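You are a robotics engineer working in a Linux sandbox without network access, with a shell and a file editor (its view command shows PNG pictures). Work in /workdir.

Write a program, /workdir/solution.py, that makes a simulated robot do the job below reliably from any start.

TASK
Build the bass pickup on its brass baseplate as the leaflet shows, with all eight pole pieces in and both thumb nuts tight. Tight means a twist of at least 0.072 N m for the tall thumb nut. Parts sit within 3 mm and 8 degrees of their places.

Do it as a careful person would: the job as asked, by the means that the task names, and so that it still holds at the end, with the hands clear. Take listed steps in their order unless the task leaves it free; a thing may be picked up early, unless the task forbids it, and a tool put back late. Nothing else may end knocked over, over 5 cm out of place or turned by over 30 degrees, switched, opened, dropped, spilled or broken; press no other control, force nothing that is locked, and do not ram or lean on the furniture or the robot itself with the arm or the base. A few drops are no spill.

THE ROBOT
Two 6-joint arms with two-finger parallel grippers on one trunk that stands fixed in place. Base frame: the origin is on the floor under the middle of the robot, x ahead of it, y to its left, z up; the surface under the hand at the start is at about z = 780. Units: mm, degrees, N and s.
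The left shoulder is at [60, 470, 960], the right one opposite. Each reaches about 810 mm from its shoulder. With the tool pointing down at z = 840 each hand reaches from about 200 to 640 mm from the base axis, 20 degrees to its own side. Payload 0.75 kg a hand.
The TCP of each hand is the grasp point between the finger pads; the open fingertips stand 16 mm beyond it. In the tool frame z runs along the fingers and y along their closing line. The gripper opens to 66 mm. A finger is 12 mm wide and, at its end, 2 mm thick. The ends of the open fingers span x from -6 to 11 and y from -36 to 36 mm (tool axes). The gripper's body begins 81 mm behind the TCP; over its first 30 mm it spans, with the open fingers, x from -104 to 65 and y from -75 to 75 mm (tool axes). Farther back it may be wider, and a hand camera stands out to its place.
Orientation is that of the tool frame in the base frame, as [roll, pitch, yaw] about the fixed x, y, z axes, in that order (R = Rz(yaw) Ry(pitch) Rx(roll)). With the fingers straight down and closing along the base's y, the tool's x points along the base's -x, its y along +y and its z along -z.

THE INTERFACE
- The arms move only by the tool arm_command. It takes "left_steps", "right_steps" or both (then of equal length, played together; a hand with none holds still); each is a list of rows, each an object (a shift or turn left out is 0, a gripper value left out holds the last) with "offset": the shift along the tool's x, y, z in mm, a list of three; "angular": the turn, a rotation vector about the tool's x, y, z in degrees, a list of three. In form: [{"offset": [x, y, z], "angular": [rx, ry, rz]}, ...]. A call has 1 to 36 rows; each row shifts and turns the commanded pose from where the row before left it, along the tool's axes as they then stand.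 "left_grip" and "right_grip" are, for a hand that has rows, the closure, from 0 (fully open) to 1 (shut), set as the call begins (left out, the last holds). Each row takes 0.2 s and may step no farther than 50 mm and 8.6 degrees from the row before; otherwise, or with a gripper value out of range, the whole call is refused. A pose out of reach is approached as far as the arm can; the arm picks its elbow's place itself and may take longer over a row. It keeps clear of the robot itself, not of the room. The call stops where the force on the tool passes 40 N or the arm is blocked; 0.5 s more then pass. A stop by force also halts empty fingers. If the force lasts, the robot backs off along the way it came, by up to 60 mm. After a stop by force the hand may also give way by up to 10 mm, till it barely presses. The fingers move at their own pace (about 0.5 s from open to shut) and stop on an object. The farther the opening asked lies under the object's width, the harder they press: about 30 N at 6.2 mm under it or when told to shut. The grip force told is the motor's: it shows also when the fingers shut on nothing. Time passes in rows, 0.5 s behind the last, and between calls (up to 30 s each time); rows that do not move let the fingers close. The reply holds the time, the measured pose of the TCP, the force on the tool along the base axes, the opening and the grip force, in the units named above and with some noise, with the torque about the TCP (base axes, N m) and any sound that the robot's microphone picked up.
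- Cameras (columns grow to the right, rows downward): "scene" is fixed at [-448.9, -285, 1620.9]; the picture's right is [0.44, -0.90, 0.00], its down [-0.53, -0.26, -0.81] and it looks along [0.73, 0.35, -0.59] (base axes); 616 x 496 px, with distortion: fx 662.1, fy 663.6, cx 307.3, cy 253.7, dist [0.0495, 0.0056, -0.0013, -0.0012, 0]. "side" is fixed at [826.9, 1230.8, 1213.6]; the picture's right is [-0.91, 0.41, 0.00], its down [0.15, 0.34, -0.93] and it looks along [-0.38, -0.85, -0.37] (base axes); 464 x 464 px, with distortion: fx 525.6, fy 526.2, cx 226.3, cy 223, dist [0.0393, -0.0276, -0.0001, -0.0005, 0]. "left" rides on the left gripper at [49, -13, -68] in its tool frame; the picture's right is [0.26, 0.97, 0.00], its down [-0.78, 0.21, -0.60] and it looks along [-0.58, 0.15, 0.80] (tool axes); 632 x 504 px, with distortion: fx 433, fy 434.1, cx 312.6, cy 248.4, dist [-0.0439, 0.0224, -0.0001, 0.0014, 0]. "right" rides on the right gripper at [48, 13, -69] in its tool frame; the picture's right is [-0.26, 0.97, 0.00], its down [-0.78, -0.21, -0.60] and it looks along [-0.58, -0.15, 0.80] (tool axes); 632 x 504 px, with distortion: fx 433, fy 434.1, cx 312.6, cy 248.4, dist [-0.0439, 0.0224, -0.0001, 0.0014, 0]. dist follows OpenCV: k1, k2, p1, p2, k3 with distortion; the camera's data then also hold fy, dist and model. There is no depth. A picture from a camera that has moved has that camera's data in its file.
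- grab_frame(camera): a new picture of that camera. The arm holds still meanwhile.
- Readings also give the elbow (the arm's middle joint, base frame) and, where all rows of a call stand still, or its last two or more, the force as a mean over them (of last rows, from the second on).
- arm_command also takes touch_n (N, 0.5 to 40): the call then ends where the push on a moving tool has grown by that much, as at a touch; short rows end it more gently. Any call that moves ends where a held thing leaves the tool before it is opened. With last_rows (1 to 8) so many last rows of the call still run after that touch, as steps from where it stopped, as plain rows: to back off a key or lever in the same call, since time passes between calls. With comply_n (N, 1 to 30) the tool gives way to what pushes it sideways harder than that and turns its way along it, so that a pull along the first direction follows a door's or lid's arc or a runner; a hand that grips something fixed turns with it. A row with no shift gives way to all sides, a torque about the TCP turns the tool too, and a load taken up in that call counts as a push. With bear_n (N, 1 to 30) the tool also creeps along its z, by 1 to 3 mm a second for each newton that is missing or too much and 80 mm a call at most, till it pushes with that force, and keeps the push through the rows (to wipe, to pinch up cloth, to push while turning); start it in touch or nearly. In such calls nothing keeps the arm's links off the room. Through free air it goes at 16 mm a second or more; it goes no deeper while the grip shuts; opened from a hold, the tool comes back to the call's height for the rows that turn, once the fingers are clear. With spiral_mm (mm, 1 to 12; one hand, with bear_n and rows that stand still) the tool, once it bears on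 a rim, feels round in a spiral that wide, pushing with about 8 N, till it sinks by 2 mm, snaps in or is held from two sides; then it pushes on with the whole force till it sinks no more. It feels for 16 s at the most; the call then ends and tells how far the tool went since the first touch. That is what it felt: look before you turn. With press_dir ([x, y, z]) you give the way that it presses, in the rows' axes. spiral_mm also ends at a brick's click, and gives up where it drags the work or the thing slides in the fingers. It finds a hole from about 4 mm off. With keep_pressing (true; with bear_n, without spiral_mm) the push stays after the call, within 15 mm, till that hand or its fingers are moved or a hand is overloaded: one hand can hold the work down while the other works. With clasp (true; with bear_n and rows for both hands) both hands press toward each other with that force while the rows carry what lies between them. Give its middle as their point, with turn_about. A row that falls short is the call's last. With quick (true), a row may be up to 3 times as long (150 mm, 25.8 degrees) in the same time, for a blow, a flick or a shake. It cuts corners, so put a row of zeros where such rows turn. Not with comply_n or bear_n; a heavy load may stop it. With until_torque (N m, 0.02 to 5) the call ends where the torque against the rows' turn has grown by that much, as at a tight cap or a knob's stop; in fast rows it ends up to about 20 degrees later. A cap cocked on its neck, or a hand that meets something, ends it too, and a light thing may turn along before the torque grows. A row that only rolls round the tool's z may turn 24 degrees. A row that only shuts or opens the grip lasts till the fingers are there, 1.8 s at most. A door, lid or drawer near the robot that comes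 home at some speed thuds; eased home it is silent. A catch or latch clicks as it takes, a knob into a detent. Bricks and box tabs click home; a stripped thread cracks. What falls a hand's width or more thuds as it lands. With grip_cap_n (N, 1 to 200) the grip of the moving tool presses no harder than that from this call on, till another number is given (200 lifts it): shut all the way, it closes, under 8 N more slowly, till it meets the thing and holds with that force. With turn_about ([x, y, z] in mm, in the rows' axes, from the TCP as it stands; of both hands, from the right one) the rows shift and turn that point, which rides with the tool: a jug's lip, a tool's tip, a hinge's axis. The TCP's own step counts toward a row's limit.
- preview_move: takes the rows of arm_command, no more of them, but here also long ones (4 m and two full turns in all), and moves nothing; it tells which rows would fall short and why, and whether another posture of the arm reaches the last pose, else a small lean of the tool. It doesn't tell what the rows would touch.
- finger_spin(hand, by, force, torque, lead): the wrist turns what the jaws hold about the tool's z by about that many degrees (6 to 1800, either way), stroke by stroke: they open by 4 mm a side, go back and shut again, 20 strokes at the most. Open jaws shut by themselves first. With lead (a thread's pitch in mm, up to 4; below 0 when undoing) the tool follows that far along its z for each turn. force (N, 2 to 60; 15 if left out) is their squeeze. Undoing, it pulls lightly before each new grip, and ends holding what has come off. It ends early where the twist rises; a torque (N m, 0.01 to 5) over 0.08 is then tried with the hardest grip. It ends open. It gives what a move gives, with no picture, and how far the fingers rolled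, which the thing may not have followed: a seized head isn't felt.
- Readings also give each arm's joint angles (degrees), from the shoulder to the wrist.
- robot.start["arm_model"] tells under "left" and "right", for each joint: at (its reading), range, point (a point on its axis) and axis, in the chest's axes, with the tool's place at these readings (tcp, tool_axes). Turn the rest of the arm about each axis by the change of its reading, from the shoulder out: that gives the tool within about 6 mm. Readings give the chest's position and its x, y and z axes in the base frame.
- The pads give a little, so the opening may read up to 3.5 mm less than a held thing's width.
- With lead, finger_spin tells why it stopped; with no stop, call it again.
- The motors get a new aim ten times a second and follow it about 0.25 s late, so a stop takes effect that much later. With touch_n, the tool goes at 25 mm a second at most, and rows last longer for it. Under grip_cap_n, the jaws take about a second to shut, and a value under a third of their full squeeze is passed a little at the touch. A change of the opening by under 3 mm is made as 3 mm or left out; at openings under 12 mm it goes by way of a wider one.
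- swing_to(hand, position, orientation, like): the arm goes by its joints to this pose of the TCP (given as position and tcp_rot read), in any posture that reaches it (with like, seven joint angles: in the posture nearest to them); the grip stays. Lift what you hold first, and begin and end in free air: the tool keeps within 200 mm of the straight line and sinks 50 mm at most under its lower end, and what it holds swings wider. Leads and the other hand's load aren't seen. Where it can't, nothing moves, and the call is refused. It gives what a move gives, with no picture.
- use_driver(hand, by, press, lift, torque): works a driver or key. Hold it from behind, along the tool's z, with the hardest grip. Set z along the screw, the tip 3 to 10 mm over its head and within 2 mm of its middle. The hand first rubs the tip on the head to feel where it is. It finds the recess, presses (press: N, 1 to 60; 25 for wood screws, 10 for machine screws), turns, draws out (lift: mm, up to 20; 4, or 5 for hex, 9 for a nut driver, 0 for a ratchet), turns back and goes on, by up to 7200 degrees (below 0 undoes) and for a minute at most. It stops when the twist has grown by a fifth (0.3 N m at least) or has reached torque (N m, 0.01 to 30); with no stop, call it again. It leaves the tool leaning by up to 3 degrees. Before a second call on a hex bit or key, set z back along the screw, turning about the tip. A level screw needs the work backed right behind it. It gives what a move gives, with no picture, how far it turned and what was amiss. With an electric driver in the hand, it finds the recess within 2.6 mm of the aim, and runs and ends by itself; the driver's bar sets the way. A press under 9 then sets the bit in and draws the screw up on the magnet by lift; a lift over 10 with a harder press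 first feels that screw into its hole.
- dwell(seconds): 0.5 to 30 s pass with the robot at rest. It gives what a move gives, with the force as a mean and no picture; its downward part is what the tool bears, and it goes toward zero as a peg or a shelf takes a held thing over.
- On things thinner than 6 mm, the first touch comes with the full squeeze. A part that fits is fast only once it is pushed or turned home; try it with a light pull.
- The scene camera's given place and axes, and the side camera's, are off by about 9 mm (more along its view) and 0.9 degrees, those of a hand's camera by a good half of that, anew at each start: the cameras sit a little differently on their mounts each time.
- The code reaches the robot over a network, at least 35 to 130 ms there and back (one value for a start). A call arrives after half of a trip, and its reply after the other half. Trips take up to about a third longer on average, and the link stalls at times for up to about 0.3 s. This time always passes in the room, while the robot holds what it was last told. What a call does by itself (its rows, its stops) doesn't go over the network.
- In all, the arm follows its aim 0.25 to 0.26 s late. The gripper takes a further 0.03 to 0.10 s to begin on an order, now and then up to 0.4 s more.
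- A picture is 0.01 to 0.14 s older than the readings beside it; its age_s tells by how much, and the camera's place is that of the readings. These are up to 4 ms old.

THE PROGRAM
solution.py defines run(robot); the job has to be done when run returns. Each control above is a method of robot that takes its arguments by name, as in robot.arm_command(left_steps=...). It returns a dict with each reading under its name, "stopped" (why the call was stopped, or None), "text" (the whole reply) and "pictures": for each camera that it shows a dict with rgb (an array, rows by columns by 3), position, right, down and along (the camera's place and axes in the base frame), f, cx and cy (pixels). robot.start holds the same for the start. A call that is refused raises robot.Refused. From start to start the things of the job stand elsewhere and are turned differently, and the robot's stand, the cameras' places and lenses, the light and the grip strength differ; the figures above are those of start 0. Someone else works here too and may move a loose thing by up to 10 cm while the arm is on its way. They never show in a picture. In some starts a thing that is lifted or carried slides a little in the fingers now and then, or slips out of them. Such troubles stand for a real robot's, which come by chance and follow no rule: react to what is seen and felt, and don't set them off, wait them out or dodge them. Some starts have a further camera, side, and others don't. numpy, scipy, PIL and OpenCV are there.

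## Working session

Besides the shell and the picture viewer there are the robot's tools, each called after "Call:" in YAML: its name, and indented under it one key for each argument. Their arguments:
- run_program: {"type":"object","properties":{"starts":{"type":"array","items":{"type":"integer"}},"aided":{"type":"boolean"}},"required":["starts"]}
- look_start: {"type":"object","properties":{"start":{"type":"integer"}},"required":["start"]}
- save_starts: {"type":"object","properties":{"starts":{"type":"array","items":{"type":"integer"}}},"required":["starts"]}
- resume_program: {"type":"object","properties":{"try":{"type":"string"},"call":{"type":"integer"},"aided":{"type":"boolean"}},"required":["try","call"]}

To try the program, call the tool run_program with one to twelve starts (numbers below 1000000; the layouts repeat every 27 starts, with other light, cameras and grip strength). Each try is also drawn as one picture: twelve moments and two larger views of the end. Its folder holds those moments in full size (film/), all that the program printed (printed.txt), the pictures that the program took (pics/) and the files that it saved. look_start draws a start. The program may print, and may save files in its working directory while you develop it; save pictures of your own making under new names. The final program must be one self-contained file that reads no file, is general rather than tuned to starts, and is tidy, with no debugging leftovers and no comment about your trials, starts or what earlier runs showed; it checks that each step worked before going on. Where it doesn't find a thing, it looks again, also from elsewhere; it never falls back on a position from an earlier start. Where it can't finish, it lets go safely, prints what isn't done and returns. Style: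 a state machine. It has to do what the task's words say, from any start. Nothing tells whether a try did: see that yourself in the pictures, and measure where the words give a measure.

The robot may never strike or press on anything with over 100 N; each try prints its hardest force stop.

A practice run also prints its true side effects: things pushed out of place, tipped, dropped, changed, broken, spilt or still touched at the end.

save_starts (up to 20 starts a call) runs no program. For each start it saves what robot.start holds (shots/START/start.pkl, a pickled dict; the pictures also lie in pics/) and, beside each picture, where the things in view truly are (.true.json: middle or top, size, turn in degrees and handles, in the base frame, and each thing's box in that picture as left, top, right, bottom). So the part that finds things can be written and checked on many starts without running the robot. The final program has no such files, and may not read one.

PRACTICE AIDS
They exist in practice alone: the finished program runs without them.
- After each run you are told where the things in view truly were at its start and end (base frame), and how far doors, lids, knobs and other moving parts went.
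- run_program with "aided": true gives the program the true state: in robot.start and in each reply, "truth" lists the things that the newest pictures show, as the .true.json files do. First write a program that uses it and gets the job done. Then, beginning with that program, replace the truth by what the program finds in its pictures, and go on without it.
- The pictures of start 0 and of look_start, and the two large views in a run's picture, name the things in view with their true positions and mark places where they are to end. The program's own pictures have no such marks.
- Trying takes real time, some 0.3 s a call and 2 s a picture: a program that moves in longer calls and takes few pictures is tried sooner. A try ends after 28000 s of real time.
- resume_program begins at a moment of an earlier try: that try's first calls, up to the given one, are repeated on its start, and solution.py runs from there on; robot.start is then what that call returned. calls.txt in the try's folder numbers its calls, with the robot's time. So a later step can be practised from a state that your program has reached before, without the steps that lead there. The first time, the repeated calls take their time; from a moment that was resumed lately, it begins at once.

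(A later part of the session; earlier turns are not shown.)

```bash
cd /workdir; cat src/6_parts.py
```

```text
# ---------------------------------------------------------------- parts and where they lie

UPRIGHT, ON_SIDE, ON_HEAD = np.eye(3), turn(X, 90), turn(X, 180)


def hold(rotation, point, width, cost, fits=False):
    """A way to hold a part: the tool's pose in the part's frame, with the fingertips at a point."""
    return pose(rotation @ DOWN, point - rotation @ DOWN @ PINCH), width, cost, fits


class Holds:
    """A table of holds. Those that fit are firm and exact enough to put the part in its seat."""

    def __init__(self, holds):
        self.poses, self.widths, self.costs, self.fits = map(np.array, zip(*holds))


def flat_holds(width, lowest, offsets, cost=0.0, leans=(0, 8, 16, 24, 32)):
    """Holds across two flat faces, the fingers reaching down to a height, upright or leaning along the faces."""
    return [hold(turn(Y, lean), np.array([offset, 0, lowest + TIP_WIDTH / 2 * abs(np.sin(np.radians(lean)))]), width,
                 cost + (lean / 30) ** 2 + abs(offset) / 25, True)
            for lean in sorted({*leans, *np.negative(leans)}) for offset in offsets]


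def skew_holds(width, height, offsets, rest=UPRIGHT):
    """Holds across a flat part with the hand tipped sideways, so that one finger catches only its upper edge."""
    middle, holds = Z * height / 2, []
    width, height = np.abs(rest @ [0, width, height])[1:]
    for tip in range(-32, 33, 8):
        sin, cos, depth = np.sin(np.radians(abs(tip))), np.cos(np.radians(tip)), 3.5 + 2 * (tip == 0)
        low = max(height - (width * sin + depth) / cos, 0) - height / 2
        near, far = width / 2 * cos + height / 2 * sin, -width / 2 * cos + low * sin
        point = turn(X, tip) @ [0, np.sign(tip) * (near + far) / 2, height / 2 * cos - width / 2 * sin - depth]
        holds += [hold(rest.T @ turn(X, tip) @ turn(Y, lean), middle + rest.T @ (point + offset * X), near - far,
                       (tip / 16) ** 2 + (lean / 30) ** 2 + abs(offset) / 25 + 3 * (rest is ON_SIDE))
                  for lean in range(-48, 49, 12) for offset in offsets]
    return holds


def hole_holds():
    """Holds along a coil: one finger on its end, a corner of the other in the pole hole just past its middle."""
    holds = []
    for lean in (-40, -32, 32, 40):
        R = turn(Z, 90) @ turn(Y, lean)
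        holds += [hold(R, np.array([x, 0, COIL_H - 3.3]) - np.sign(lean) * TIP_WIDTH / 2 * R[:, 0], 50.5, 8) for x in (-20.75, 20.75)]
    return holds


def round_holds(radius, grips, steepest):
    """Holds across a turned part at (angle to its axis, height, depth past the axis)."""
    return [hold(turn(Y, sign * lean), np.array([-sign * (past - min(TIP_WIDTH / 2 * abs(np.cos(np.radians(lean))), max(past, 0))), 0, z]),
                 2 * radius, 0.6 * min(lean / 50, 1) + 0.4 * max(3 - past, 0), lean <= steepest)
            for lean, z, past in grips for sign in ((1, -1) if lean % 180 else (1,))]


def end_holds(height, pasts, asides, spins=(0,)):
    """Holds of a turned part by its two ends."""
    return [hold(turn(Z, spin) @ ON_SIDE @ turn(Z, flip), turn(Z, spin) @ [aside, past, height / 2], height,
                 1.5 + 0.4 * (3 - past) + 0.2 * abs(aside)) for flip in (0, 180) for past in pasts for aside in asides for spin in spins]


def corner_holds(radius, low, high):
    """Holds of a turned part from rim to rim, askew to its axis."""
    rotations = [(turn(X, skew) @ turn(Y, lean), np.radians(abs(skew))) for skew in (-60, -45, -25, 25, 45, 60) for lean in range(0, 360, 15)]
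    return [hold(R, Z * (low + high) / 2 - 1.5 * R[:, 2], 2 * radius * np.cos(skew) + (high - low) * np.sin(skew), 5) for R, skew in rotations]


class Kind:
    """A sort of part. Its frame has its origin in the middle of its underside when it is fitted.

    rests are the ways it can lie, each with the span of turns about the vertical that differ;
    props are tilts at which it can lean on the side of the board.
    Makeshift holds serve only to bring it out of a tight spot. It first meets the work at entry
    above its seat, may be let go at up to drop above it, and is surely guided from below guided.
    """

    def __init__(self, name, shape, pitch, rests, holds, makeshifts, seats, entry, drop, guided, span=0.0, props=()):
        self.name, self.shape, self.pitch, self.rests, self.props = name, shape, pitch, rests, props
        self.holds, self.makeshifts = Holds(holds), Holds(makeshifts)
        self.seats, self.entry, self.drop, self.guided = [pose(turn(Z, 90), seat) for seat in seats], entry, drop, guided
        self.keys = np.outer([-span, span], X)
        self.middle = Z * shape.corners[:, 2].max() / 2
        self.radius = np.linalg.norm(shape.corners - self.middle, axis=1).max()
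        self.round = len(shape.patches) > 0
        self.balls = balls(np.unique(shape.table[:, :3] // 3, axis=0) * 3 + 1.5, 1.5)
        spins = turn(Z, np.arange(0, 360, 10 if self.round else 180))
        spins = np.vstack([spins, ON_HEAD @ spins]) if rests[-1][1] == 180 and self.round else spins
        self.symmetries = pose(spins, self.middle - spins @ self.middle)

    def centre(self, T):
        return carry(T, self.middle[None])[..., 0, :]

    def nearest(self, T, other):
        """Of the poses that look the same as T, the one most like another."""
        poses = T @ self.symmetries
        T = poses[np.linalg.norm(difference(poses, other)[:, 3:], axis=1).argmin()]
        return pose(aligning(other[:3, 2], T[:3, 2]) @ other[:3, :3], T[:3, 3]) if self.round else T

    def resting(self, rest, states):
        """Poses for states (x, y, turn, height of the ground). From the table, a part that overlaps the board leans on its edge."""
        edges = (self.shape.table[:, :3] - self.middle) @ rest.T
        height = -edges[:, 2].min()
        foot = edges[edges[:, 2] < 0.3 - height]
        R, centres = turn(Z, states[:, 2]), states[:, [0, 1, 3]] + height * Z
        feet = foot[::1 + len(foot) // 60] @ np.swapaxes(R, 1, 2)
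        on_board, ways = inside(BOARD, feet + centres[:, None]), at_height(unit(circle(1)), 0)
        leaning = np.flatnonzero((states[:, 3] == TABLE_Z) & on_board.any(1) & ~on_board.all(1))
        reaches = (feet[leaning] @ ways.T).astype(np.float32)
        end, edge = reaches.max(1), np.where(on_board[leaning, :, None], reaches, -99).max(1)
        slope = (BOARD_Z - TABLE_Z) / np.maximum(end - edge, 1)
        downhill = np.arange(len(leaning)), ((edge + 1e-3 * slope) * slope + 99 * (slope > 0.9)).argmin(1)
        tilts = np.arcsin(np.minimum(slope[downhill], 0.7))
        R[leaning] = Rotation.from_rotvec(np.cross(Z, ways[downhill[1]]) * tilts[:, None]).as_matrix() @ R[leaning]
        centres[leaning, 2] = BOARD_Z + np.minimum(edge[downhill], 1) * np.tan(tilts) + height / np.cos(tilts)
        return pose(R @ rest, centres - R @ rest @ self.middle)


MAGNET = Kind(
    "magnet", magnet_shape(), 4, [(UPRIGHT, 180), (ON_SIDE, 180)], flat_holds(12, 2.8, (0, -12, 12)),
    skew_holds(12, MAGNET_H, (0, -25, 25)) + skew_holds(12, MAGNET_H, (0, -25, 25), ON_SIDE),
    [(x, 0, PLATE_Z) for x in ROWS], entry=14, drop=1.5, guided=1.7, span=20)
COIL = Kind(
    "coil", coil_shape(), 5, [(UPRIGHT, 180), (ON_SIDE, 180)], flat_holds(22, 6, (0, -15, 15)) + flat_holds(22, 9.5, (0, -15, 15), 0.3),
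    skew_holds(22, COIL_H, (0, -18, 18, -33, 33)) + skew_holds(22, COIL_H, (0, -25, 25), ON_SIDE) + hole_holds(),
    [(x, 0, PLATE_Z + MAGNET_H) for x in ROWS], entry=7, drop=4.5, guided=5.5, span=PIN_Y)
POLE = Kind(
    "pole piece", pole_shape(), 3, [(UPRIGHT, 0), (ON_SIDE, 180)],
    round_holds(POLE_R, [(0, 12, 3.5), (10, 12.5, 3.5)] + [(lean, 13, 3.5) for lean in (20, 30, 40, 45, 50, 55)] +
                [(65, 11, 3.5), (78, 10, 3.5), (90, 10, 3.5), (90, 10, 1.5)], 55) + end_holds(POLE_H, [3], [0]),
    round_holds(POLE_R, [(lean, z, 1.5) for lean in range(0, 91, 10) for z in (10, 13, 16)], -1) +
    end_holds(POLE_H, (2, 0, -1.5), (0, -3, 3, -5, 5), (0, 5)) + corner_holds(POLE_R, 0, POLE_H),
    [(x, y, PLATE_Z + MAGNET_H) for x in ROWS for y in HOLES], entry=13, drop=6, guided=9)
COVER = Kind(
    "cover", cover_shape(), 6, [(UPRIGHT, 180)], flat_holds(52, 10, (0, -15, 15)), skew_holds(52, COVER_H, (0, -20, 20, -38, 38)),
    [(0, 0, PLATE_Z)], entry=14, drop=0, guided=2.5, span=STUD_Y)
NUT = Kind(
    "thumb nut", nut_shape(), 4, [(UPRIGHT, 0), (ON_HEAD, 0), (ON_SIDE, 360)],
    round_holds(NUT_R, [(0, 15, 5), (12, 15, 5)] + [(lean, 14, 5) for lean in (25, 38, 44, 50, 56, 72, 90, 108, 124, 130, 136, 142, 160, 180)], 56) +
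    end_holds(NUT_H, [3], [0]),
    round_holds(NUT_R, [(lean, z, 1.5) for lean in range(0, 181, 15) for z in (9, 13, 17)], -1) +
    end_holds(NUT_H, (2, 0, -1.5), (0, -3, 3), (0, 5)) + corner_holds(NUT_R, COLLAR_H, NUT_H),
    [(0, y, PLATE_Z + EAR_H + THREAD) for y in (-STUD_Y, STUD_Y)], entry=5.7, drop=1.5, guided=2.8, props=(40, 60, 125))
ORDER = (MAGNET, COIL, POLE, COVER, NUT)
GROUNDS = [(BLOCK, 799), ((-115, -40, 161, 209), 798), (FRAME, PLATE_Z + 1)]


class Part:
    """A part, its pose on the bench, its seat once it is fitted and, for a nut, how far it is screwed on."""

    def __init__(self, kind, T):
        self.kind, self.T, self.seat = kind, T, None
        self.turned, self.snug, self.tight = 0.0, False, False

    @property
    def centre(self):
        return self.kind.centre(self.T)

    def distance(self, point):
        return min(hull.distance(carry(inverse(self.T), point[None])[0]) for hull in self.kind.shape.hulls)

    def hulls(self):
        """Its solids on the bench, a little larger while it is loose."""
        return [Hull(carry(self.T, hull.corners), 1.5 * (self.seat is None)) for hull in self.kind.shape.hulls]


def occluders(parts):
    return [(FURNITURE, np.eye(4))] + [(part.kind.shape, part.T) for part in parts]


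def fit_part(views, kind, T, parts, reaches, shifts=None, turns=None):
    """Fits a part. Unless told otherwise it is free to slide and turn, and to rise and tilt only if it may be propped up."""
    centre = kind.centre(T)
    if shifts is None:
        brink = not kind.round and inside(BOARD, centre, kind.radius / 4) and not inside(BOARD, centre, -kind.radius / 8)
        level = np.abs(T[2, :3]).max() > np.cos(np.radians(2.5)) and not brink
        shifts, turns = ([3, 3, 0.1], [0.05, 0.05, 2]) if level else ([3, 3, 0.3 * len(views)], [0.5 * len(views)] * 2 + [2])
    views = [view for view in views if view.within(view.project(centre), -kind.radius * view.focal[0] / view.depth(centre))]
    near = [part for part in parts if np.linalg.norm(part.centre - centre) < part.kind.radius + kind.radius + 40]
    return fit_pose(views, kind.shape, T, spread(np.eye(4), shifts, turns), reaches, occluders(near) + [(BENCH, np.eye(4))], pivot=centre)


def is_hollow(view, T):
    """Whether a picture shows a dark hole where the bright top of a pole piece should be."""
    top, rim = (carry(T, at_height(circle(r), z)) for r, z in ((2.5, POLE_H), (7.5, COIL_H)))
    if not view.sees(np.vstack([top, rim])).all():
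        return False
    top, rim = (np.median(view.image[tuple(view.project(points).astype(int).T[::-1])].min(1)) for points in (top, rim))
    return top < 0.55 * rim


def fit_seated(views, part, parts):
    """The pose of a part that should be in its seat, or close above it; None if it is not to be seen there."""
    kind = part.kind
    tight = ([0.3, 0.3, 0.3], [0.6, 0.6, 0.1]) if kind.round else ([1.5, 1.5, 0.3], [0.3, 0.3, 1])
    loose = ([0.3, 0.3, 1], [0.6, 0.6, 0.1]) if kind.round else ([3, 3, 3], [6, 6, 3])
    best = first = max((fit_part(views, kind, shift(x) @ part.T, parts, (5, 3, 2), *tight) for x in (0, -0.7, 0.7)), key=lambda f: f.merit)
    if first.share < (0.5 if kind.round else 0.6 if kind is MAGNET else 0.75):
        raised = [fit_part(views, kind, shift(z=height) @ part.T, parts, (4, 3, 2) if kind.round else (20, 14, 8, 5, 3, 2), *loose)
                  for height in np.linspace(0, kind.entry, 4)]
        best = max([first] + raised, key=lambda fit: fit.merit + 0.08 * fit.seen * (fit is first))
    note("seated", part, best, first)  #dev
    hollow = kind is POLE and any(is_hollow(view, best.T) for view in views)
    return best.T if best.share > 0.45 and best.met > 15 and not hollow else None


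class Clues:
    """The edges of a picture that neither the bench nor a known part explains, without the lens's distortion."""

    def __init__(self, view, parts):
        self.view = copy.copy(view)
        self.K = np.array([[view.focal[0], 0, view.centre[0]], [0, view.focal[1], view.centre[1]], Z])
        self.view.image, self.view.lens = cv2.undistort(view.image, self.K, view.lens), np.zeros(5)
        view, self.edges = self.view, self.view.thin_edges()
        self.blind = view.silhouette(view.fingers, view.T @ inverse(view.mount), 3)
        self.blind[:3] = self.blind[-3:] = self.blind[:, :3] = self.blind[:, -3:] = True
        work = [part for part in parts if part.seat is not None and not part.kind.round]
        for shape, T in [(BENCH, np.eye(4))] + [(part.kind.shape, part.T) for part in work]:
            self.erase(view.trace(shape, T, occluders([part for part in work if part.T is not T]), exact=False))
        self.distances = np.array([np.minimum(8 * cv2.distanceTransform(
            ((self.edges < 0) | ((self.edges - b + 1) % BINS > 2)).astype(np.uint8), cv2.DIST_L2, 3), 254) for b in range(BINS)], np.uint8)
        grey = cv2.morphologyEx(np.exp(-((warm(view.image) - 0.025) / 0.06) ** 2), cv2.MORPH_OPEN, np.ones((3, 3)))
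        self.gleam = cv2.morphologyEx(grey, cv2.MORPH_TOPHAT, np.ones((int(26 * view.focal[0] / (view.eye[2] - 810)) | 1,) * 2))
        self.explain([part for part in parts if part not in work])

    def erase(self, trace):
        lengths = 0.6 * trace.lengths * self.view.focal[0] / self.view.depth(trace.points)
        along = trace.normals[:, ::-1] * [-1, 1] * lengths[:, None]
        strokes = np.round(np.stack([trace.pixels - along, trace.pixels + along], 1)).astype(np.int32)
        for b in range(BINS):
            mask = cv2.polylines(np.zeros(self.edges.shape, np.uint8), list(strokes[(trace.bins() - b + 1) % BINS < 3]), False, 1, 3)
            self.edges[(mask > 0) & (self.edges == b)] = -1

    def explain(self, parts):
        for part in parts:
            self.blind |= self.view.silhouette(part.kind.shape.hulls, part.T, 3)
        self.edges[self.blind], self.distances[:, self.blind] = -1, 255

    def shine(self, patches, poses):
        """For each pose, how much grey there is where steel would mirror the room, and how much there could be."""
        points, normals = carry(poses, patches[:, :3]), patches[:, 3:6] @ np.swapaxes(poses[:, :3, :3], 1, 2)
        sight = unit(self.view.eye - points)
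        facing = np.einsum("nsi,nsi->ns", sight, normals)
        skyward = np.clip(5 * (2 * facing * normals[..., 2] - sight[..., 2]), -0.4, 1)
        u, v = np.moveaxis(np.clip(self.view.project(points) + 0.5, 0, np.array(self.edges.shape[::-1]) - 1).astype(int), -1, 0)
        weights = skyward * np.maximum(facing, 0) * patches[:, 6] * ~self.blind[v, u]
        return np.array([(weights * self.gleam[v, u]).sum(1), np.maximum(weights, 0).sum(1)])

    def busy(self, points, radius):
        """How much edge there is round each point, in radii; nan where the point is not seen."""
        sums, pixels = cv2.integral((self.edges >= 0).astype(np.uint8)), self.view.project(points)
        size = radius * self.view.focal[0] / np.maximum(self.view.depth(points), 30)
        (u0, v0), (u1, v1) = (np.clip(pixels + s * size[:, None], 0, self.edges.shape[::-1]).astype(int).T for s in (-1, 1))
        u, v = np.clip(pixels, 0, np.array(self.edges.shape[::-1]) - 1).astype(int).T
        seen = self.view.within(pixels, -size[:, None] / 2) & (~self.blind[v, u] | (radius > 20))
        return np.where(seen, (sums[v1, u1] - sums[v0, u1] - sums[v1, u0] + sums[v0, u0]) / size, np.nan)

    def support(self, rows, poses, tolerance):
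        """For each pose, the samples that lie on an edge less a share of all that should."""
        eyes = np.einsum("ni,nij->nj", self.view.eye - poses[:, :3, 3], poses[:, :3, :3])
        M, rows = (self.K @ inverse(self.view.T)[:3] @ poses).astype(np.float32), rows.T.astype(np.float32)
        first, second = (eyes[:, None].astype(np.float32) @ rows[k:k + 3] > (rows[:3] * rows[k:k + 3]).sum(0) for k in (6, 9))
        shown = ((first != second) | (first & (rows[16] == 0)))[:, 0]
        (x, y, z), (dx, dy, dz) = np.swapaxes(M[..., :3] @ rows[:3] + M[..., 3:], 0, 1), np.swapaxes(M[..., :3] @ rows[3:6], 0, 1)
        z, (height, width) = np.maximum(z, 30), self.edges.shape
        u, v = x / z, y / z
        bins = (np.arctan2(dx - u * dz, v * dz - dy) * np.float32(BINS / np.pi) + (BINS + 0.5)).astype(np.int32) % BINS
        u, v = np.clip(u + 0.5, 0, width - 1).astype(np.int32), np.clip(v + 0.5, 0, height - 1).astype(np.int32)
        distance = self.distances.take((bins * height + v) * width + u)
        hits = np.maximum(0.6 - (distance / (8 + np.float32(8 * tolerance * self.K[0, 0]) / z)) ** 2, -0.4)
        return (hits * (shown & (distance < 255))) @ rows[15]


def best_apart(states, scores, cell, each, count):
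    """The best states, with no more than a few from each cell of the bench."""
    order = np.argsort(-scores)[:40 * count]
    taken, kept = {}, []
    for k, key in zip(order, map(tuple, states[order, :2] // cell)):
        taken[key] = taken.get(key, 0) + 1
        if taken[key] <= each and scores[k] > 0:
            kept.append(k)
    return kept[:count]


def guesses(clues, kind, region, parts, count):
    """The resting poses in a region that the unexplained edges support most, best first."""
    table, patches = map(np.random.default_rng(0).permutation, (kind.shape.table[kind.shape.table[:, 17] > 0], kind.shape.patches))

    def scores(rest, states, samples, tolerance):
        total = np.zeros(len(states))
        for batch in np.array_split(np.arange(len(states)), 1 + len(states) * samples // 60000):
            poses = kind.resting(rest, states[batch])
            for clue in clues:
                near = clue.view.within(clue.view.project(poses[:, :3, 3]), -kind.radius)
                if near.any():
                    total[batch[near]] += clue.support(table[:samples], poses[near], tolerance) * max(len(table) / samples, 1)
                if near.any() and kind.round:
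                    total[batch[near]] += [1, -0.4] @ clue.shine(patches[:samples], poses[near]) * max(len(patches) / samples, 1)
        return total

    plane = grid(region, kind.pitch)
    tops = [max(part.hulls(), key=lambda hull: hull.high[2]) for part in parts if part.seat is not None and not part.kind.round]
    grounds = GROUNDS + [(np.c_[top.low, top.high].ravel(), top.high[2]) for top in tops]
    spots = np.vstack([at_height(plane[~inside(BOARD, plane, -kind.radius / 4)], TABLE_Z), at_height(plane[inside(BOARD, plane, kind.radius / 4)], BOARD_Z)] +
                      [at_height(plane[inside(ground, plane)], z) for ground, z in grounds])
    busy = np.array([clue.busy(spots + kind.middle, kind.radius) for clue in clues])
    spots = spots[np.nansum(busy, 0) > 1.6 * np.isfinite(busy).sum(0)]
    by_wall = spots[(spots[:, 2] == TABLE_Z) & inside(BOARD, spots, kind.radius + 3) & ~inside(BOARD, spots, 3)]
    searches = [(rest, span, spots) for rest, span in kind.rests] + [(turn(X, tilt), 360, by_wall) for tilt in kind.props]
    found, turn_pitch = [], min(np.degrees(1.5 * kind.pitch / kind.radius), 20)
    for rest, span, spots in searches:
        turns = np.arange(0, max(span, 1), turn_pitch)
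        states = np.insert(np.repeat(spots, len(turns), 0), 2, np.tile(turns, len(spots)), 1)
        moves = np.unique((np.indices((3, 3, 3, 1)).reshape(4, -1).T - 1) * [kind.pitch, kind.pitch, turn_pitch * bool(span), 0], axis=0)
        note("states", kind.name, len(spots), len(states))  #dev
        if len(states) > 8000:
            states = states[np.argsort(-scores(rest, states, 50 if kind.round else 20, kind.pitch))[:8000]]
        states = states[best_apart(states, scores(rest, states, 130, 0.8 * kind.pitch), kind.radius, 6, 40 + 20 * count)]
        if len(states):
            for fraction in (0.5, 0.25):
                tried = states[:, None] + fraction * moves
                values = scores(rest, tried.reshape(-1, 4), 200, 0.8 * fraction * kind.pitch).reshape(len(states), -1)
                states, values = tried[np.arange(len(states)), values.argmax(1)], values.max(1)
            found += zip(values, kind.resting(rest, states))
    chosen = []
    for value, T in sorted(found, key=lambda f: -f[0]):
        rivals = [other for other in chosen if np.linalg.norm(kind.centre(T) - kind.centre(other)) < 12]
        if value > 0 and len(rivals) < 3 and all(angle(other[:3, 2], T[:3, 2]) > 30 for other in rivals):
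            chosen.append(T)
    return chosen[:6 + 3 * count]


JOGS = 1.8 * np.array([0 * X, X, -X, Y, -Y])


def is_sunk(kind, T):
    """Whether a flat part at this pose would pass through the bench."""
    spine = carry(T, kind.middle + np.outer(np.linspace(-0.7, 0.7, 15), kind.radius * X))
    return not kind.round and any(hull.distance(spine).min() < -1 for hull in BENCH.hulls)


def find_parts(views, wanted, region, parts, hints=(), lenience=0.0):
    """New parts in a region; wanted tells how many of each kind at the most, hints are parts as they were last known."""
    clues, close, found = [Clues(view, parts) for view in views], len(views) == 1, []

    def rate(kind, T, trust):
        """A candidate's worth and pose, as a list that is empty if the pictures do not bear it out."""
        fit = fit_part(views, kind, T, parts + found, (6, 4, 2) if close else (3, 2, 2) if kind.round else (9, 6, 4, 2))
        if not kind.round and not trust and 0.5 < fit.share < 0.8:
            fit = max([fit] + [fit_part(views, kind, shift(*step) @ fit.T, parts + found, (3, 2)) for step in JOGS[1:]], key=lambda f: f.merit)
        grey, steel = sum(clue.shine(kind.shape.patches, fit.T[None])[:, 0] for clue in clues)
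        share = fit.share + trust + lenience
        if kind.round:
            sure = share > 0.4 and steel > 20 and grey > 0.45 * steel or share > (0.55 if close else 0.66) and fit.met > (25 if close else 100)
        else:
            sure = share > 0.68 and fit.seen > 60
        note("candidate", kind.name, kind.centre(fit.T), fit.T[:3, 2], fit.seen, fit.share, grey / (steel + 1e-6), steel)  #dev
        if not sure or is_sunk(kind, fit.T) or not inside(region, kind.centre(fit.T), 6):
            return []
        return [(fit.merit + (grey - 0.4 * steel) * min((len(views) - 1) / 3, 1) + 0.4 * trust * fit.seen, fit)]

    for kind in (kind for kind in (COVER, COIL, MAGNET, NUT, POLE) if wanted.get(kind)):
        known = [hint.T @ shift(slid) for hint in hints if hint.kind is kind for slid in ((0, -7, 7) if kind is MAGNET else (0,))]
        rated = [r for T in known for step in JOGS[:5 if close else 1] for r in rate(kind, shift(*step) @ T, 0.15)]
        if not (close and rated and max(rated, key=lambda r: r[0])[1].share > 0.8):
            rated += [r for T in guesses(clues, kind, region, parts, wanted[kind]) for r in rate(kind, T, 0)]
        new = []
        for _, fit in sorted(rated, key=lambda r: -r[0]):
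            if len(new) < wanted[kind] and all(other.distance(kind.centre(fit.T)) > 3 for other in parts + found + new):
                new.append(Part(kind, fit.T))
                new[-1].fit = fit  #dev
        for clue in clues:
            clue.explain(new)
        found += new
    return found
```

```bash
cd /workdir; cat src/4_arm.py
```

```text
# ---------------------------------------------------------------- arms

ELBOW, FOREARM, TOOL = np.array([59.55, 0.0, 300.0]), 300.0, 199.7
LOWEST, HIGHEST = np.array([-150, -95, 27, -165, 12, -170]), np.array([150, 66, 170, 165, 121, 170])
DOWN = np.diag([-1.0, 1.0, -1.0])

# The joints' softness: masses (kg) at elbow, wrist and tool; degrees of sag and of play, fixed and per N m.
MASSES = np.array([0.819, 0.828, 0.343])
SAG, PLAY, PLAY_UNDER_LOAD = np.array([[0, 0.165, 0.11, 1.1, 0.85, 0], [0.2, 0, 0, 0.13, 0.17, 0.17], [0, 0.115, 0.11, 0, 0, 0]])

# What calibration finds, and how large it usually is: the joints' zeros, the place of the
# shoulder relative to the bench, the place of the camera on the hand.
ERROR_SIZES = np.array([0.7, 0.7, 0.7, 2, 2, 2, 20, 20, 4, 0.4, 0.4, 0.7, 3.5, 3.5, 3.5, 0.8, 0.8, 0.8])
UNMODELLED = np.diag(np.repeat([0.25, 0.06], 3) ** 2)

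# The least that waist, shoulder and elbow must turn (degrees per mm of a run-up) for friction to hold steady.
LEAST_RATES = np.array([0.028, 0.03, 0.07])
STILL, ROLL = np.zeros(6), np.eye(6)[5]


def links(q):
    """Elbow, wrist and tool pose in the shoulder's frame."""
    upper = turn(Z, q[..., 0]) @ turn(Y, q[..., 1])
    fore = upper @ turn(Y, q[..., 2] - 90)
    hand = fore @ turn(X, q[..., 3]) @ turn(Y, q[..., 4]) @ turn(X, q[..., 5]) @ turn(Y, 90)
    elbow = upper @ ELBOW
    wrist = elbow + FOREARM * fore[..., 0]
    return elbow, wrist, pose(hand, wrist + TOOL * hand[..., 2])


def forward(q):
    return links(q)[2]


def backward(T):
    """Joint angles for tool poses in the shoulder's frame, elbow up; nan where there are none."""
    x, y, z = np.moveaxis(T[..., :3, 3] - TOOL * T[..., :3, 2], -1, 0)
    upper, bend, span = np.linalg.norm(ELBOW), np.arctan2(ELBOW[0], ELBOW[2]), np.sqrt(x * x + y * y + z * z)
    with np.errstate(invalid="ignore"):
        rise = np.arctan2(z, np.hypot(x, y)) + np.arccos((upper ** 2 + span ** 2 - FOREARM ** 2) / (2 * upper * span))
        fold = np.arccos((span ** 2 - upper ** 2 - FOREARM ** 2) / (2 * upper * FOREARM))
    waist, shoulder, elbow = np.degrees([np.arctan2(y, x), np.pi / 2 - rise - bend, fold + bend])
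    M = turn(Y, 90 - shoulder - elbow) @ turn(Z, -waist) @ T[..., :3, :3] @ turn(Y, -90)
    wrist = np.degrees([np.arctan2(M[..., 1, 0], -M[..., 2, 0]), np.arccos(np.clip(M[..., 0, 0], -1, 1)),
                        np.arctan2(M[..., 0, 1], M[..., 0, 2])])
    return np.stack([waist, shoulder, elbow, *wrist], -1)


def within_limits(q, margin=0.0):
    return ((q >= LOWEST + margin) & (q <= HIGHEST - margin)).all(-1)


def line(A, B, n):
    """n poses evenly spaced from A to B."""
    return np.array([nudge(A, part * difference(A, B)) for part in np.linspace(0, 1, n)])


def slopes(poses, x):
    """How the poses made by a function of x change with each element of x."""
    here = poses(x)
    return np.stack([difference(here, poses(x + step)) for step in 1e-3 * np.eye(len(x))], -1) * 1e3


def lag(q, ways):
    """How far weight and friction leave the joints from their commands when they move these ways (1, 0 or -1)."""
    elbow, wrist, tool = links(np.vstack([q, q + 0.01 * np.eye(6)]))
    energy = np.c_[elbow[:, 2], wrist[:, 2], tool[:, 2, 3]] @ MASSES * 9.81e-3
    torque = (energy[0] - energy[1:]) / np.radians(0.01)
    return SAG * torque - ways * (PLAY + PLAY_UNDER_LOAD * np.abs(torque))


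class Arm:
    """One arm: its calibration against the bench, and moves that allow for its joints' friction."""

    def __init__(self, robot, hand, origin):
        self.robot, self.hand = robot, hand
        self.side = {"left": -1, "right": 1}[hand]
        self.signs = np.array([self.side, 1, 1, self.side, 1, self.side])
        self.shoulder = shift(60, -470 * self.side, 960)
        self.anchor, self.engaged = shift(*-origin) @ self.shoulder, np.eye(3)
        along = unit(np.array([-48, -12.8 * self.side, 66.8]))
        right = unit(np.cross(along, Z))
        self.nominal_mount = pose(np.c_[right, np.cross(along, right), along], (48, 12.8 * self.side, -69.1))
        self.errors, self.covariance, self.sightings = np.zeros(18), np.diag(ERROR_SIZES ** 2), []
        self.trim, self.first_view = np.eye(4), View(robot.start["pictures"][hand])
        self.read(robot.start)
        self.lose_aim()

    def read(self, reply):
        """Takes the joint angles from a reply, refined by the tool pose that it tells."""
        def reading(name):
            return np.array(reply[f"{self.hand}_{name}"], float)

        q = reading("joint angles")[[0, 1, 3, 4, 5, 6]] * self.signs
        told = pose(Rotation.from_euler("xyz", reading("tcp_rot"), degrees=True).as_matrix(), reading("position"))
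        weights = np.repeat([0.3, 0.9], 3)
        system = np.vstack([slopes(forward, q) * weights[:, None], np.eye(6)])
        miss = np.r_[difference(self.shoulder @ forward(q), told) * weights, np.zeros(6)]
        self.q = q + np.linalg.lstsq(system, miss, rcond=None)[0]
        self.gap, self.reply = float(reading("finger_gap")), reply

    # Where the arm truly is.

    def base(self, errors=None):
        errors = self.errors if errors is None else errors
        return nudge(self.anchor, errors[6:12])

    @property
    def mount(self):
        return nudge(self.nominal_mount, self.errors[12:])

    def tool(self, q=None):
        return self.trim @ self.base() @ forward((self.q if q is None else q) + self.errors[:6])

    def joints(self, T):
        return backward(inverse(self.trim @ self.base()) @ T) - self.errors[:6]

    def cameras(self, q, errors):
        """Poses of the camera in the bench frame or, where q is nan, on the tool."""
        tools = self.base(errors) @ forward(np.nan_to_num(q) + errors[:6])
        return np.where(np.isnan(q[..., :1, None]), np.eye(4), tools) @ nudge(self.nominal_mount, errors[12:])

    def doubt(self, q, slack):
        """Covariance of the camera's pose, if the board may have slid by about slack."""
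        J = slopes(lambda errors: self.cameras(q, errors), self.errors)
        slid = slack * slopes(lambda x: nudge(np.eye(4), x * [1, 1, 0, 0, 0, 0.15]) @ self.cameras(q, self.errors), np.zeros(6))
        return J @ self.covariance @ J.T + slid @ slid.T + UNMODELLED

    def calibrate(self):
        q, seen, weights = map(np.array, zip(*self.sightings))
        prior = np.diag(ERROR_SIZES ** -2.0)
        for damping in (1e-4, 0.01, 0.05):
            miss, J = difference(self.cameras(q, self.errors), seen), slopes(lambda e: self.cameras(q, e), self.errors)
            trust = 1 / (1 + damping * np.einsum("ni,nij,nj->n", miss, weights, miss))
            weighted = np.swapaxes(J, 1, 2) @ weights * trust[:, None, None]
            self.covariance = np.linalg.inv(prior + (weighted @ J).sum(0))
            self.errors = self.errors + self.covariance @ ((weighted @ miss[..., None]).sum(0)[:, 0] - prior @ self.errors)

    def locate(self, view, shape, others=(), slack=0.0):
        """Sets a view's pose from the calibration and a fixed shape that it shows; gives the sighting, if any."""
        view.T, view.mount, doubt = self.cameras(view.q, self.errors), self.mount, self.doubt(view.q, slack)
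        margin = 1 + 2 * np.sqrt(self.covariance.diagonal()[12:15].max())
        trace = view.trace(shape, np.eye(4), others, margin=margin)
        view.share = 0
        if len(trace) < 20:
            return None
        levers = view.leverage(trace, view.eye)
        reach = 3 * np.sqrt(((levers @ doubt) * levers).sum(1).mean())
        guesses = [np.eye(4)] + (bench_guesses(view, 2 * int(min(reach, 100) / 2 + 5)) if reach > 9 and shape is BENCH else [])
        reaches = [r for r in (16, 10, 6) if r < 1.5 * reach] + [4, 2.5, 2]
        prior = np.linalg.inv(doubt)
        fit = max((fit_pose([view], shape, T, prior, reaches, others, np.eye(4), view.eye, margin) for T in guesses),
                  key=lambda f: f.merit)
        view.share = fit.met / (fit.seen + 5)
        if fit.share < 0.5 or fit.met < 20:
            return None
        expected, view.T = view.T, inverse(fit.T) @ view.T
        information = fit.information + 1e-3 * prior
        alone = nudge(view.T, np.linalg.solve(information, prior @ difference(expected, view.T)))
        return view.q, alone, np.linalg.inv(np.linalg.inv(information) + UNMODELLED)

    def foresee(self, q):
        """A view with the pose that the camera would have at these joint angles, the fingers open."""
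        view = copy.copy(self.first_view)
        view.T, view.mount, view.fingers = self.cameras(q, self.errors), self.mount, OPEN_FINGERS
        return view

    def picture(self):
        view = View(self.robot.grab_frame(camera=self.hand)["pictures"][self.hand])
        view.q, view.arm, view.fingers = self.q, self, finger_hulls(self.gap)
        return view

    def learn(self, view, sighting):
        """Improves the calibration by a sighting, and trims it to agree with this latest view."""
        if sighting:
            self.sightings.append(sighting)
            self.calibrate()
        view.mount, self.trim = self.mount, view.T @ inverse(self.cameras(self.q, self.errors))
        note("view", view, sighting is not None)  #dev

    def slide(self, motion):
        """Allows for a motion of the room relative to the board."""
        self.anchor = motion @ self.anchor
        self.sightings = [(q, seen if np.isnan(q[0]) else motion @ seen, weight) for q, seen, weight in self.sightings]

    def find_fingers(self, views):
        """Learns where the camera is on the hand from pictures that all show the open fingers."""
        view = copy.copy(views[0])
        view.image = np.percentile([v.image for v in views], 70, axis=0).astype(np.float32)
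        view.q, view.fingers = np.full(6, np.nan), []
        sighting = self.locate(view, finger_shape(FULL_GAP))
        if sighting:
            self.sightings.append(sighting)
            self.calibrate()
        return sighting is not None

    # Moves. The aim is the commanded pose in the shoulder's frame; it is only guessed after a stop or a push.

    def lose_aim(self):
        self.aim, self.guessed = forward(self.q), True

    def take_aim(self):
        """If the aim is only guessed, tells the arm to stay where it is. This is done in free air."""
        if self.guessed:
            self.aim = forward(self.q - lag(self.q, STILL))
            T = self.shoulder @ self.aim
            self.read(self.robot.swing_to(hand=self.hand, position=T[:3, 3].tolist(),
                                          orientation=Rotation.from_matrix(T[:3, :3]).as_euler("xyz", degrees=True).tolist(),
                                          like=np.insert(backward(self.aim) * self.signs, 2, 0).tolist()))
            self.guessed = False

    def steps_to(self, aims):
        """The rows that lead through commanded poses, one for each or more where they lie far apart."""
        reached, steps = self.aim, []
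        for aim in aims:
            step = difference(reached, aim)
            for goal in line(reached, aim, int(max(np.linalg.norm(step[:3]) / 48, np.linalg.norm(step[3:]) / 8.4)) + 2)[1:]:
                step = difference(np.eye(4), inverse(reached) @ goal)
                steps.append(np.r_[step[:3].round(1), step[3:].round(2)])
                reached = reached @ nudge(np.eye(4), steps[-1])
        return steps

    def play(self, steps, gap=None, **options):
        """Plays rows. Tells whether they all ran."""
        if gap is not None:
            options[f"{self.hand}_grip"] = float(np.clip(1 - gap / FULL_GAP, 0, 1))
        for some in (steps[first:first + 36] for first in range(0, len(steps), 36)):
            rows = [{"offset": step[:3].tolist(), "angular": step[3:].tolist()} for step in some]
            self.read(self.robot.arm_command(**{f"{self.hand}_steps": rows}, **options))
            if self.reply["stopped"] or "bear_n" in options:
                self.lose_aim()
                return not self.reply["stopped"]
            for step in some:
                self.aim = self.aim @ nudge(np.eye(4), step)
        note("sent", self)  #dev
        return True

    def send(self, aims, **options):
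        if not self.play(self.steps_to(aims), **options):
            raise Setback(f"the {self.hand} arm was stopped: {self.reply['stopped']}")

    def follow(self, path, pace=40.0, **options):
        """Goes through closely spaced joint angles at about pace mm a row, easing in and out."""
        behind = np.nan_to_num(self.q - backward(self.aim))
        poses = forward(path)
        steps = difference(poses[:-1], poses[1:])
        lengths = np.maximum(np.linalg.norm(steps[:, :3], axis=1) / pace, np.linalg.norm(steps[:, 3:], axis=1) / min(7.8, pace / 2))
        gone = np.r_[0, np.cumsum(lengths + 1e-6)]
        strides = np.r_[0.5, np.ones(int(np.ceil(max(gone[-1] - 1.3, 0)))), 0.55, 0.25]
        knots = np.stack([np.interp(np.cumsum(strides) / strides.sum() * gone[-1], gone, column) for column in path.T], 1)
        ways, before, commands = np.zeros(6), self.q, []
        for knot in knots:
            moving = np.abs(knot - before) > 0.03
            ways, before = np.where(moving, np.sign(knot - before), ways), np.where(moving, knot, before)
            if not commands:
                commands.append(self.q - 0.8 * lag(self.q, ways) - 0.2 * behind)
            commands.append(knot - lag(knot, ways))
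        self.send(forward(np.array(commands)), **options)
        note("move", self, path[-1], ways, pace)  #dev

    def through(self, poses, pace=12.0, **options):
        """Goes from pose to pose in straight lines."""
        corners = [self.tool(), *poses]
        path = self.joints(np.vstack([corners[:1]] + [line(a, b, 7)[1:] for a, b in zip(corners, corners[1:])]))
        if not np.isfinite(path).all():
            raise Setback(f"the {self.hand} arm cannot reach along its way")
        self.follow(path, pace, **options)

    def glide(self, shifts):
        """Shifts the aim by each of these vectors (bench axes, from where it is) without turning it."""
        self.send(pose(self.aim[:3, :3], self.aim[:3, 3] + np.array(shifts) @ self.base()[:3, :3]))

    def misses(self, T, points):
        """From where points of the tool are to where they are at pose T."""
        return carry(T, points) - carry(self.tool(), points)

    def engage(self, T, way, side):
        """Chooses which way the big joints are to turn on a run-up along way, and gives its slanted direction."""
        q = self.joints(T)
        levers = self.base()[:3, :3] @ (links(q + 0.01 * np.eye(6)[:3])[1] - links(q)[1]).T * 100
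        signs = np.array(list(itertools.product((-1, 1), repeat=3)))
        leads = (signs * np.maximum(signs * np.linalg.solve(levers, way), LEAST_RATES)) @ levers.T
        leads /= np.maximum(leads @ way, 0.1)[:, None]
        best = (np.linalg.norm(leads - way, axis=1) + 0.3 * (leads - way) @ unit(side)).argmin()
        self.engaged = levers * signs[best]
        return leads[best]

    def advance(self, T, way, points=PINCH[None]):
        """Makes and gives a short step along way to pose T, in which no big joint has to turn back."""
        weights = np.eye(3) - 0.6 * np.outer(way, way)
        step = self.engaged @ nnls(weights @ self.engaged, weights @ self.misses(T, points).mean(0))[0]
        self.glide([step])
        return step

    def home(self, T, way, tolerance, side, points=PINCH[None], tries=4):
        """Brings points of the tool to where they are at pose T, coming along way and, if free to, a little from side.

        The joints follow small corrections only while they keep turning the same way, so these are
        made during a run-up. That is repeated if it ends too far off.
        """
        if not within_limits(self.joints(T), -2):
            raise Setback(f"the {self.hand} arm cannot reach its goal")
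        self.take_aim()
        lead, handle, bias = self.engage(T, way, side), shift(*points.mean(0)), np.zeros(6)
        for attempt in range(tries):
            stages = [shift(*-back * lead) @ T for back in (21, 14, 7.5, 4.5, 2, 0)]
            self.through([nudge(stage @ handle, bias) @ inverse(handle) for stage in stages[:3]], 9)
            bias += 0.7 * difference(self.tool() @ handle, stages[2] @ handle)
            for stage in stages[3:]:
                self.advance(stage, way, points)
            off = np.linalg.norm(np.cross(self.misses(T, points), way), axis=1).max()
            note("home", self, T, way, points, lead, off)  #dev
            if off < tolerance * (1 + attempt / 4):
                break

    def rise(self, height, way=Z):
        self.through([shift(*height * way) @ self.tool()])

    def feel(self, width):
        """Presses down and feels round for a hole."""
        self.play([STILL, STILL], bear_n=6, spiral_mm=width, press_dir=(-self.tool()[2, :3]).round(3).tolist())

    def grip(self, gap):
        self.send([self.aim], gap=gap)

    def roll(self, degrees, pace, gap, aims=(), **options):
        """Sets the jaws, moves to the aims and rolls the tool about its axis at pace degrees a row."""
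        n = 1 + int(abs(degrees) / pace)
        return self.play([STILL, *self.steps_to(aims), *[ROLL * round(degrees / n, 2)] * n], gap, **options)

    def twist(self, degrees):
        """Rolls the tool a little and gives the torque that then resists."""
        self.play([ROLL * degrees, STILL, STILL])
        return -np.dot(self.reply[f"{self.hand}_wrist_torque"], self.tool()[:3, 2])
```

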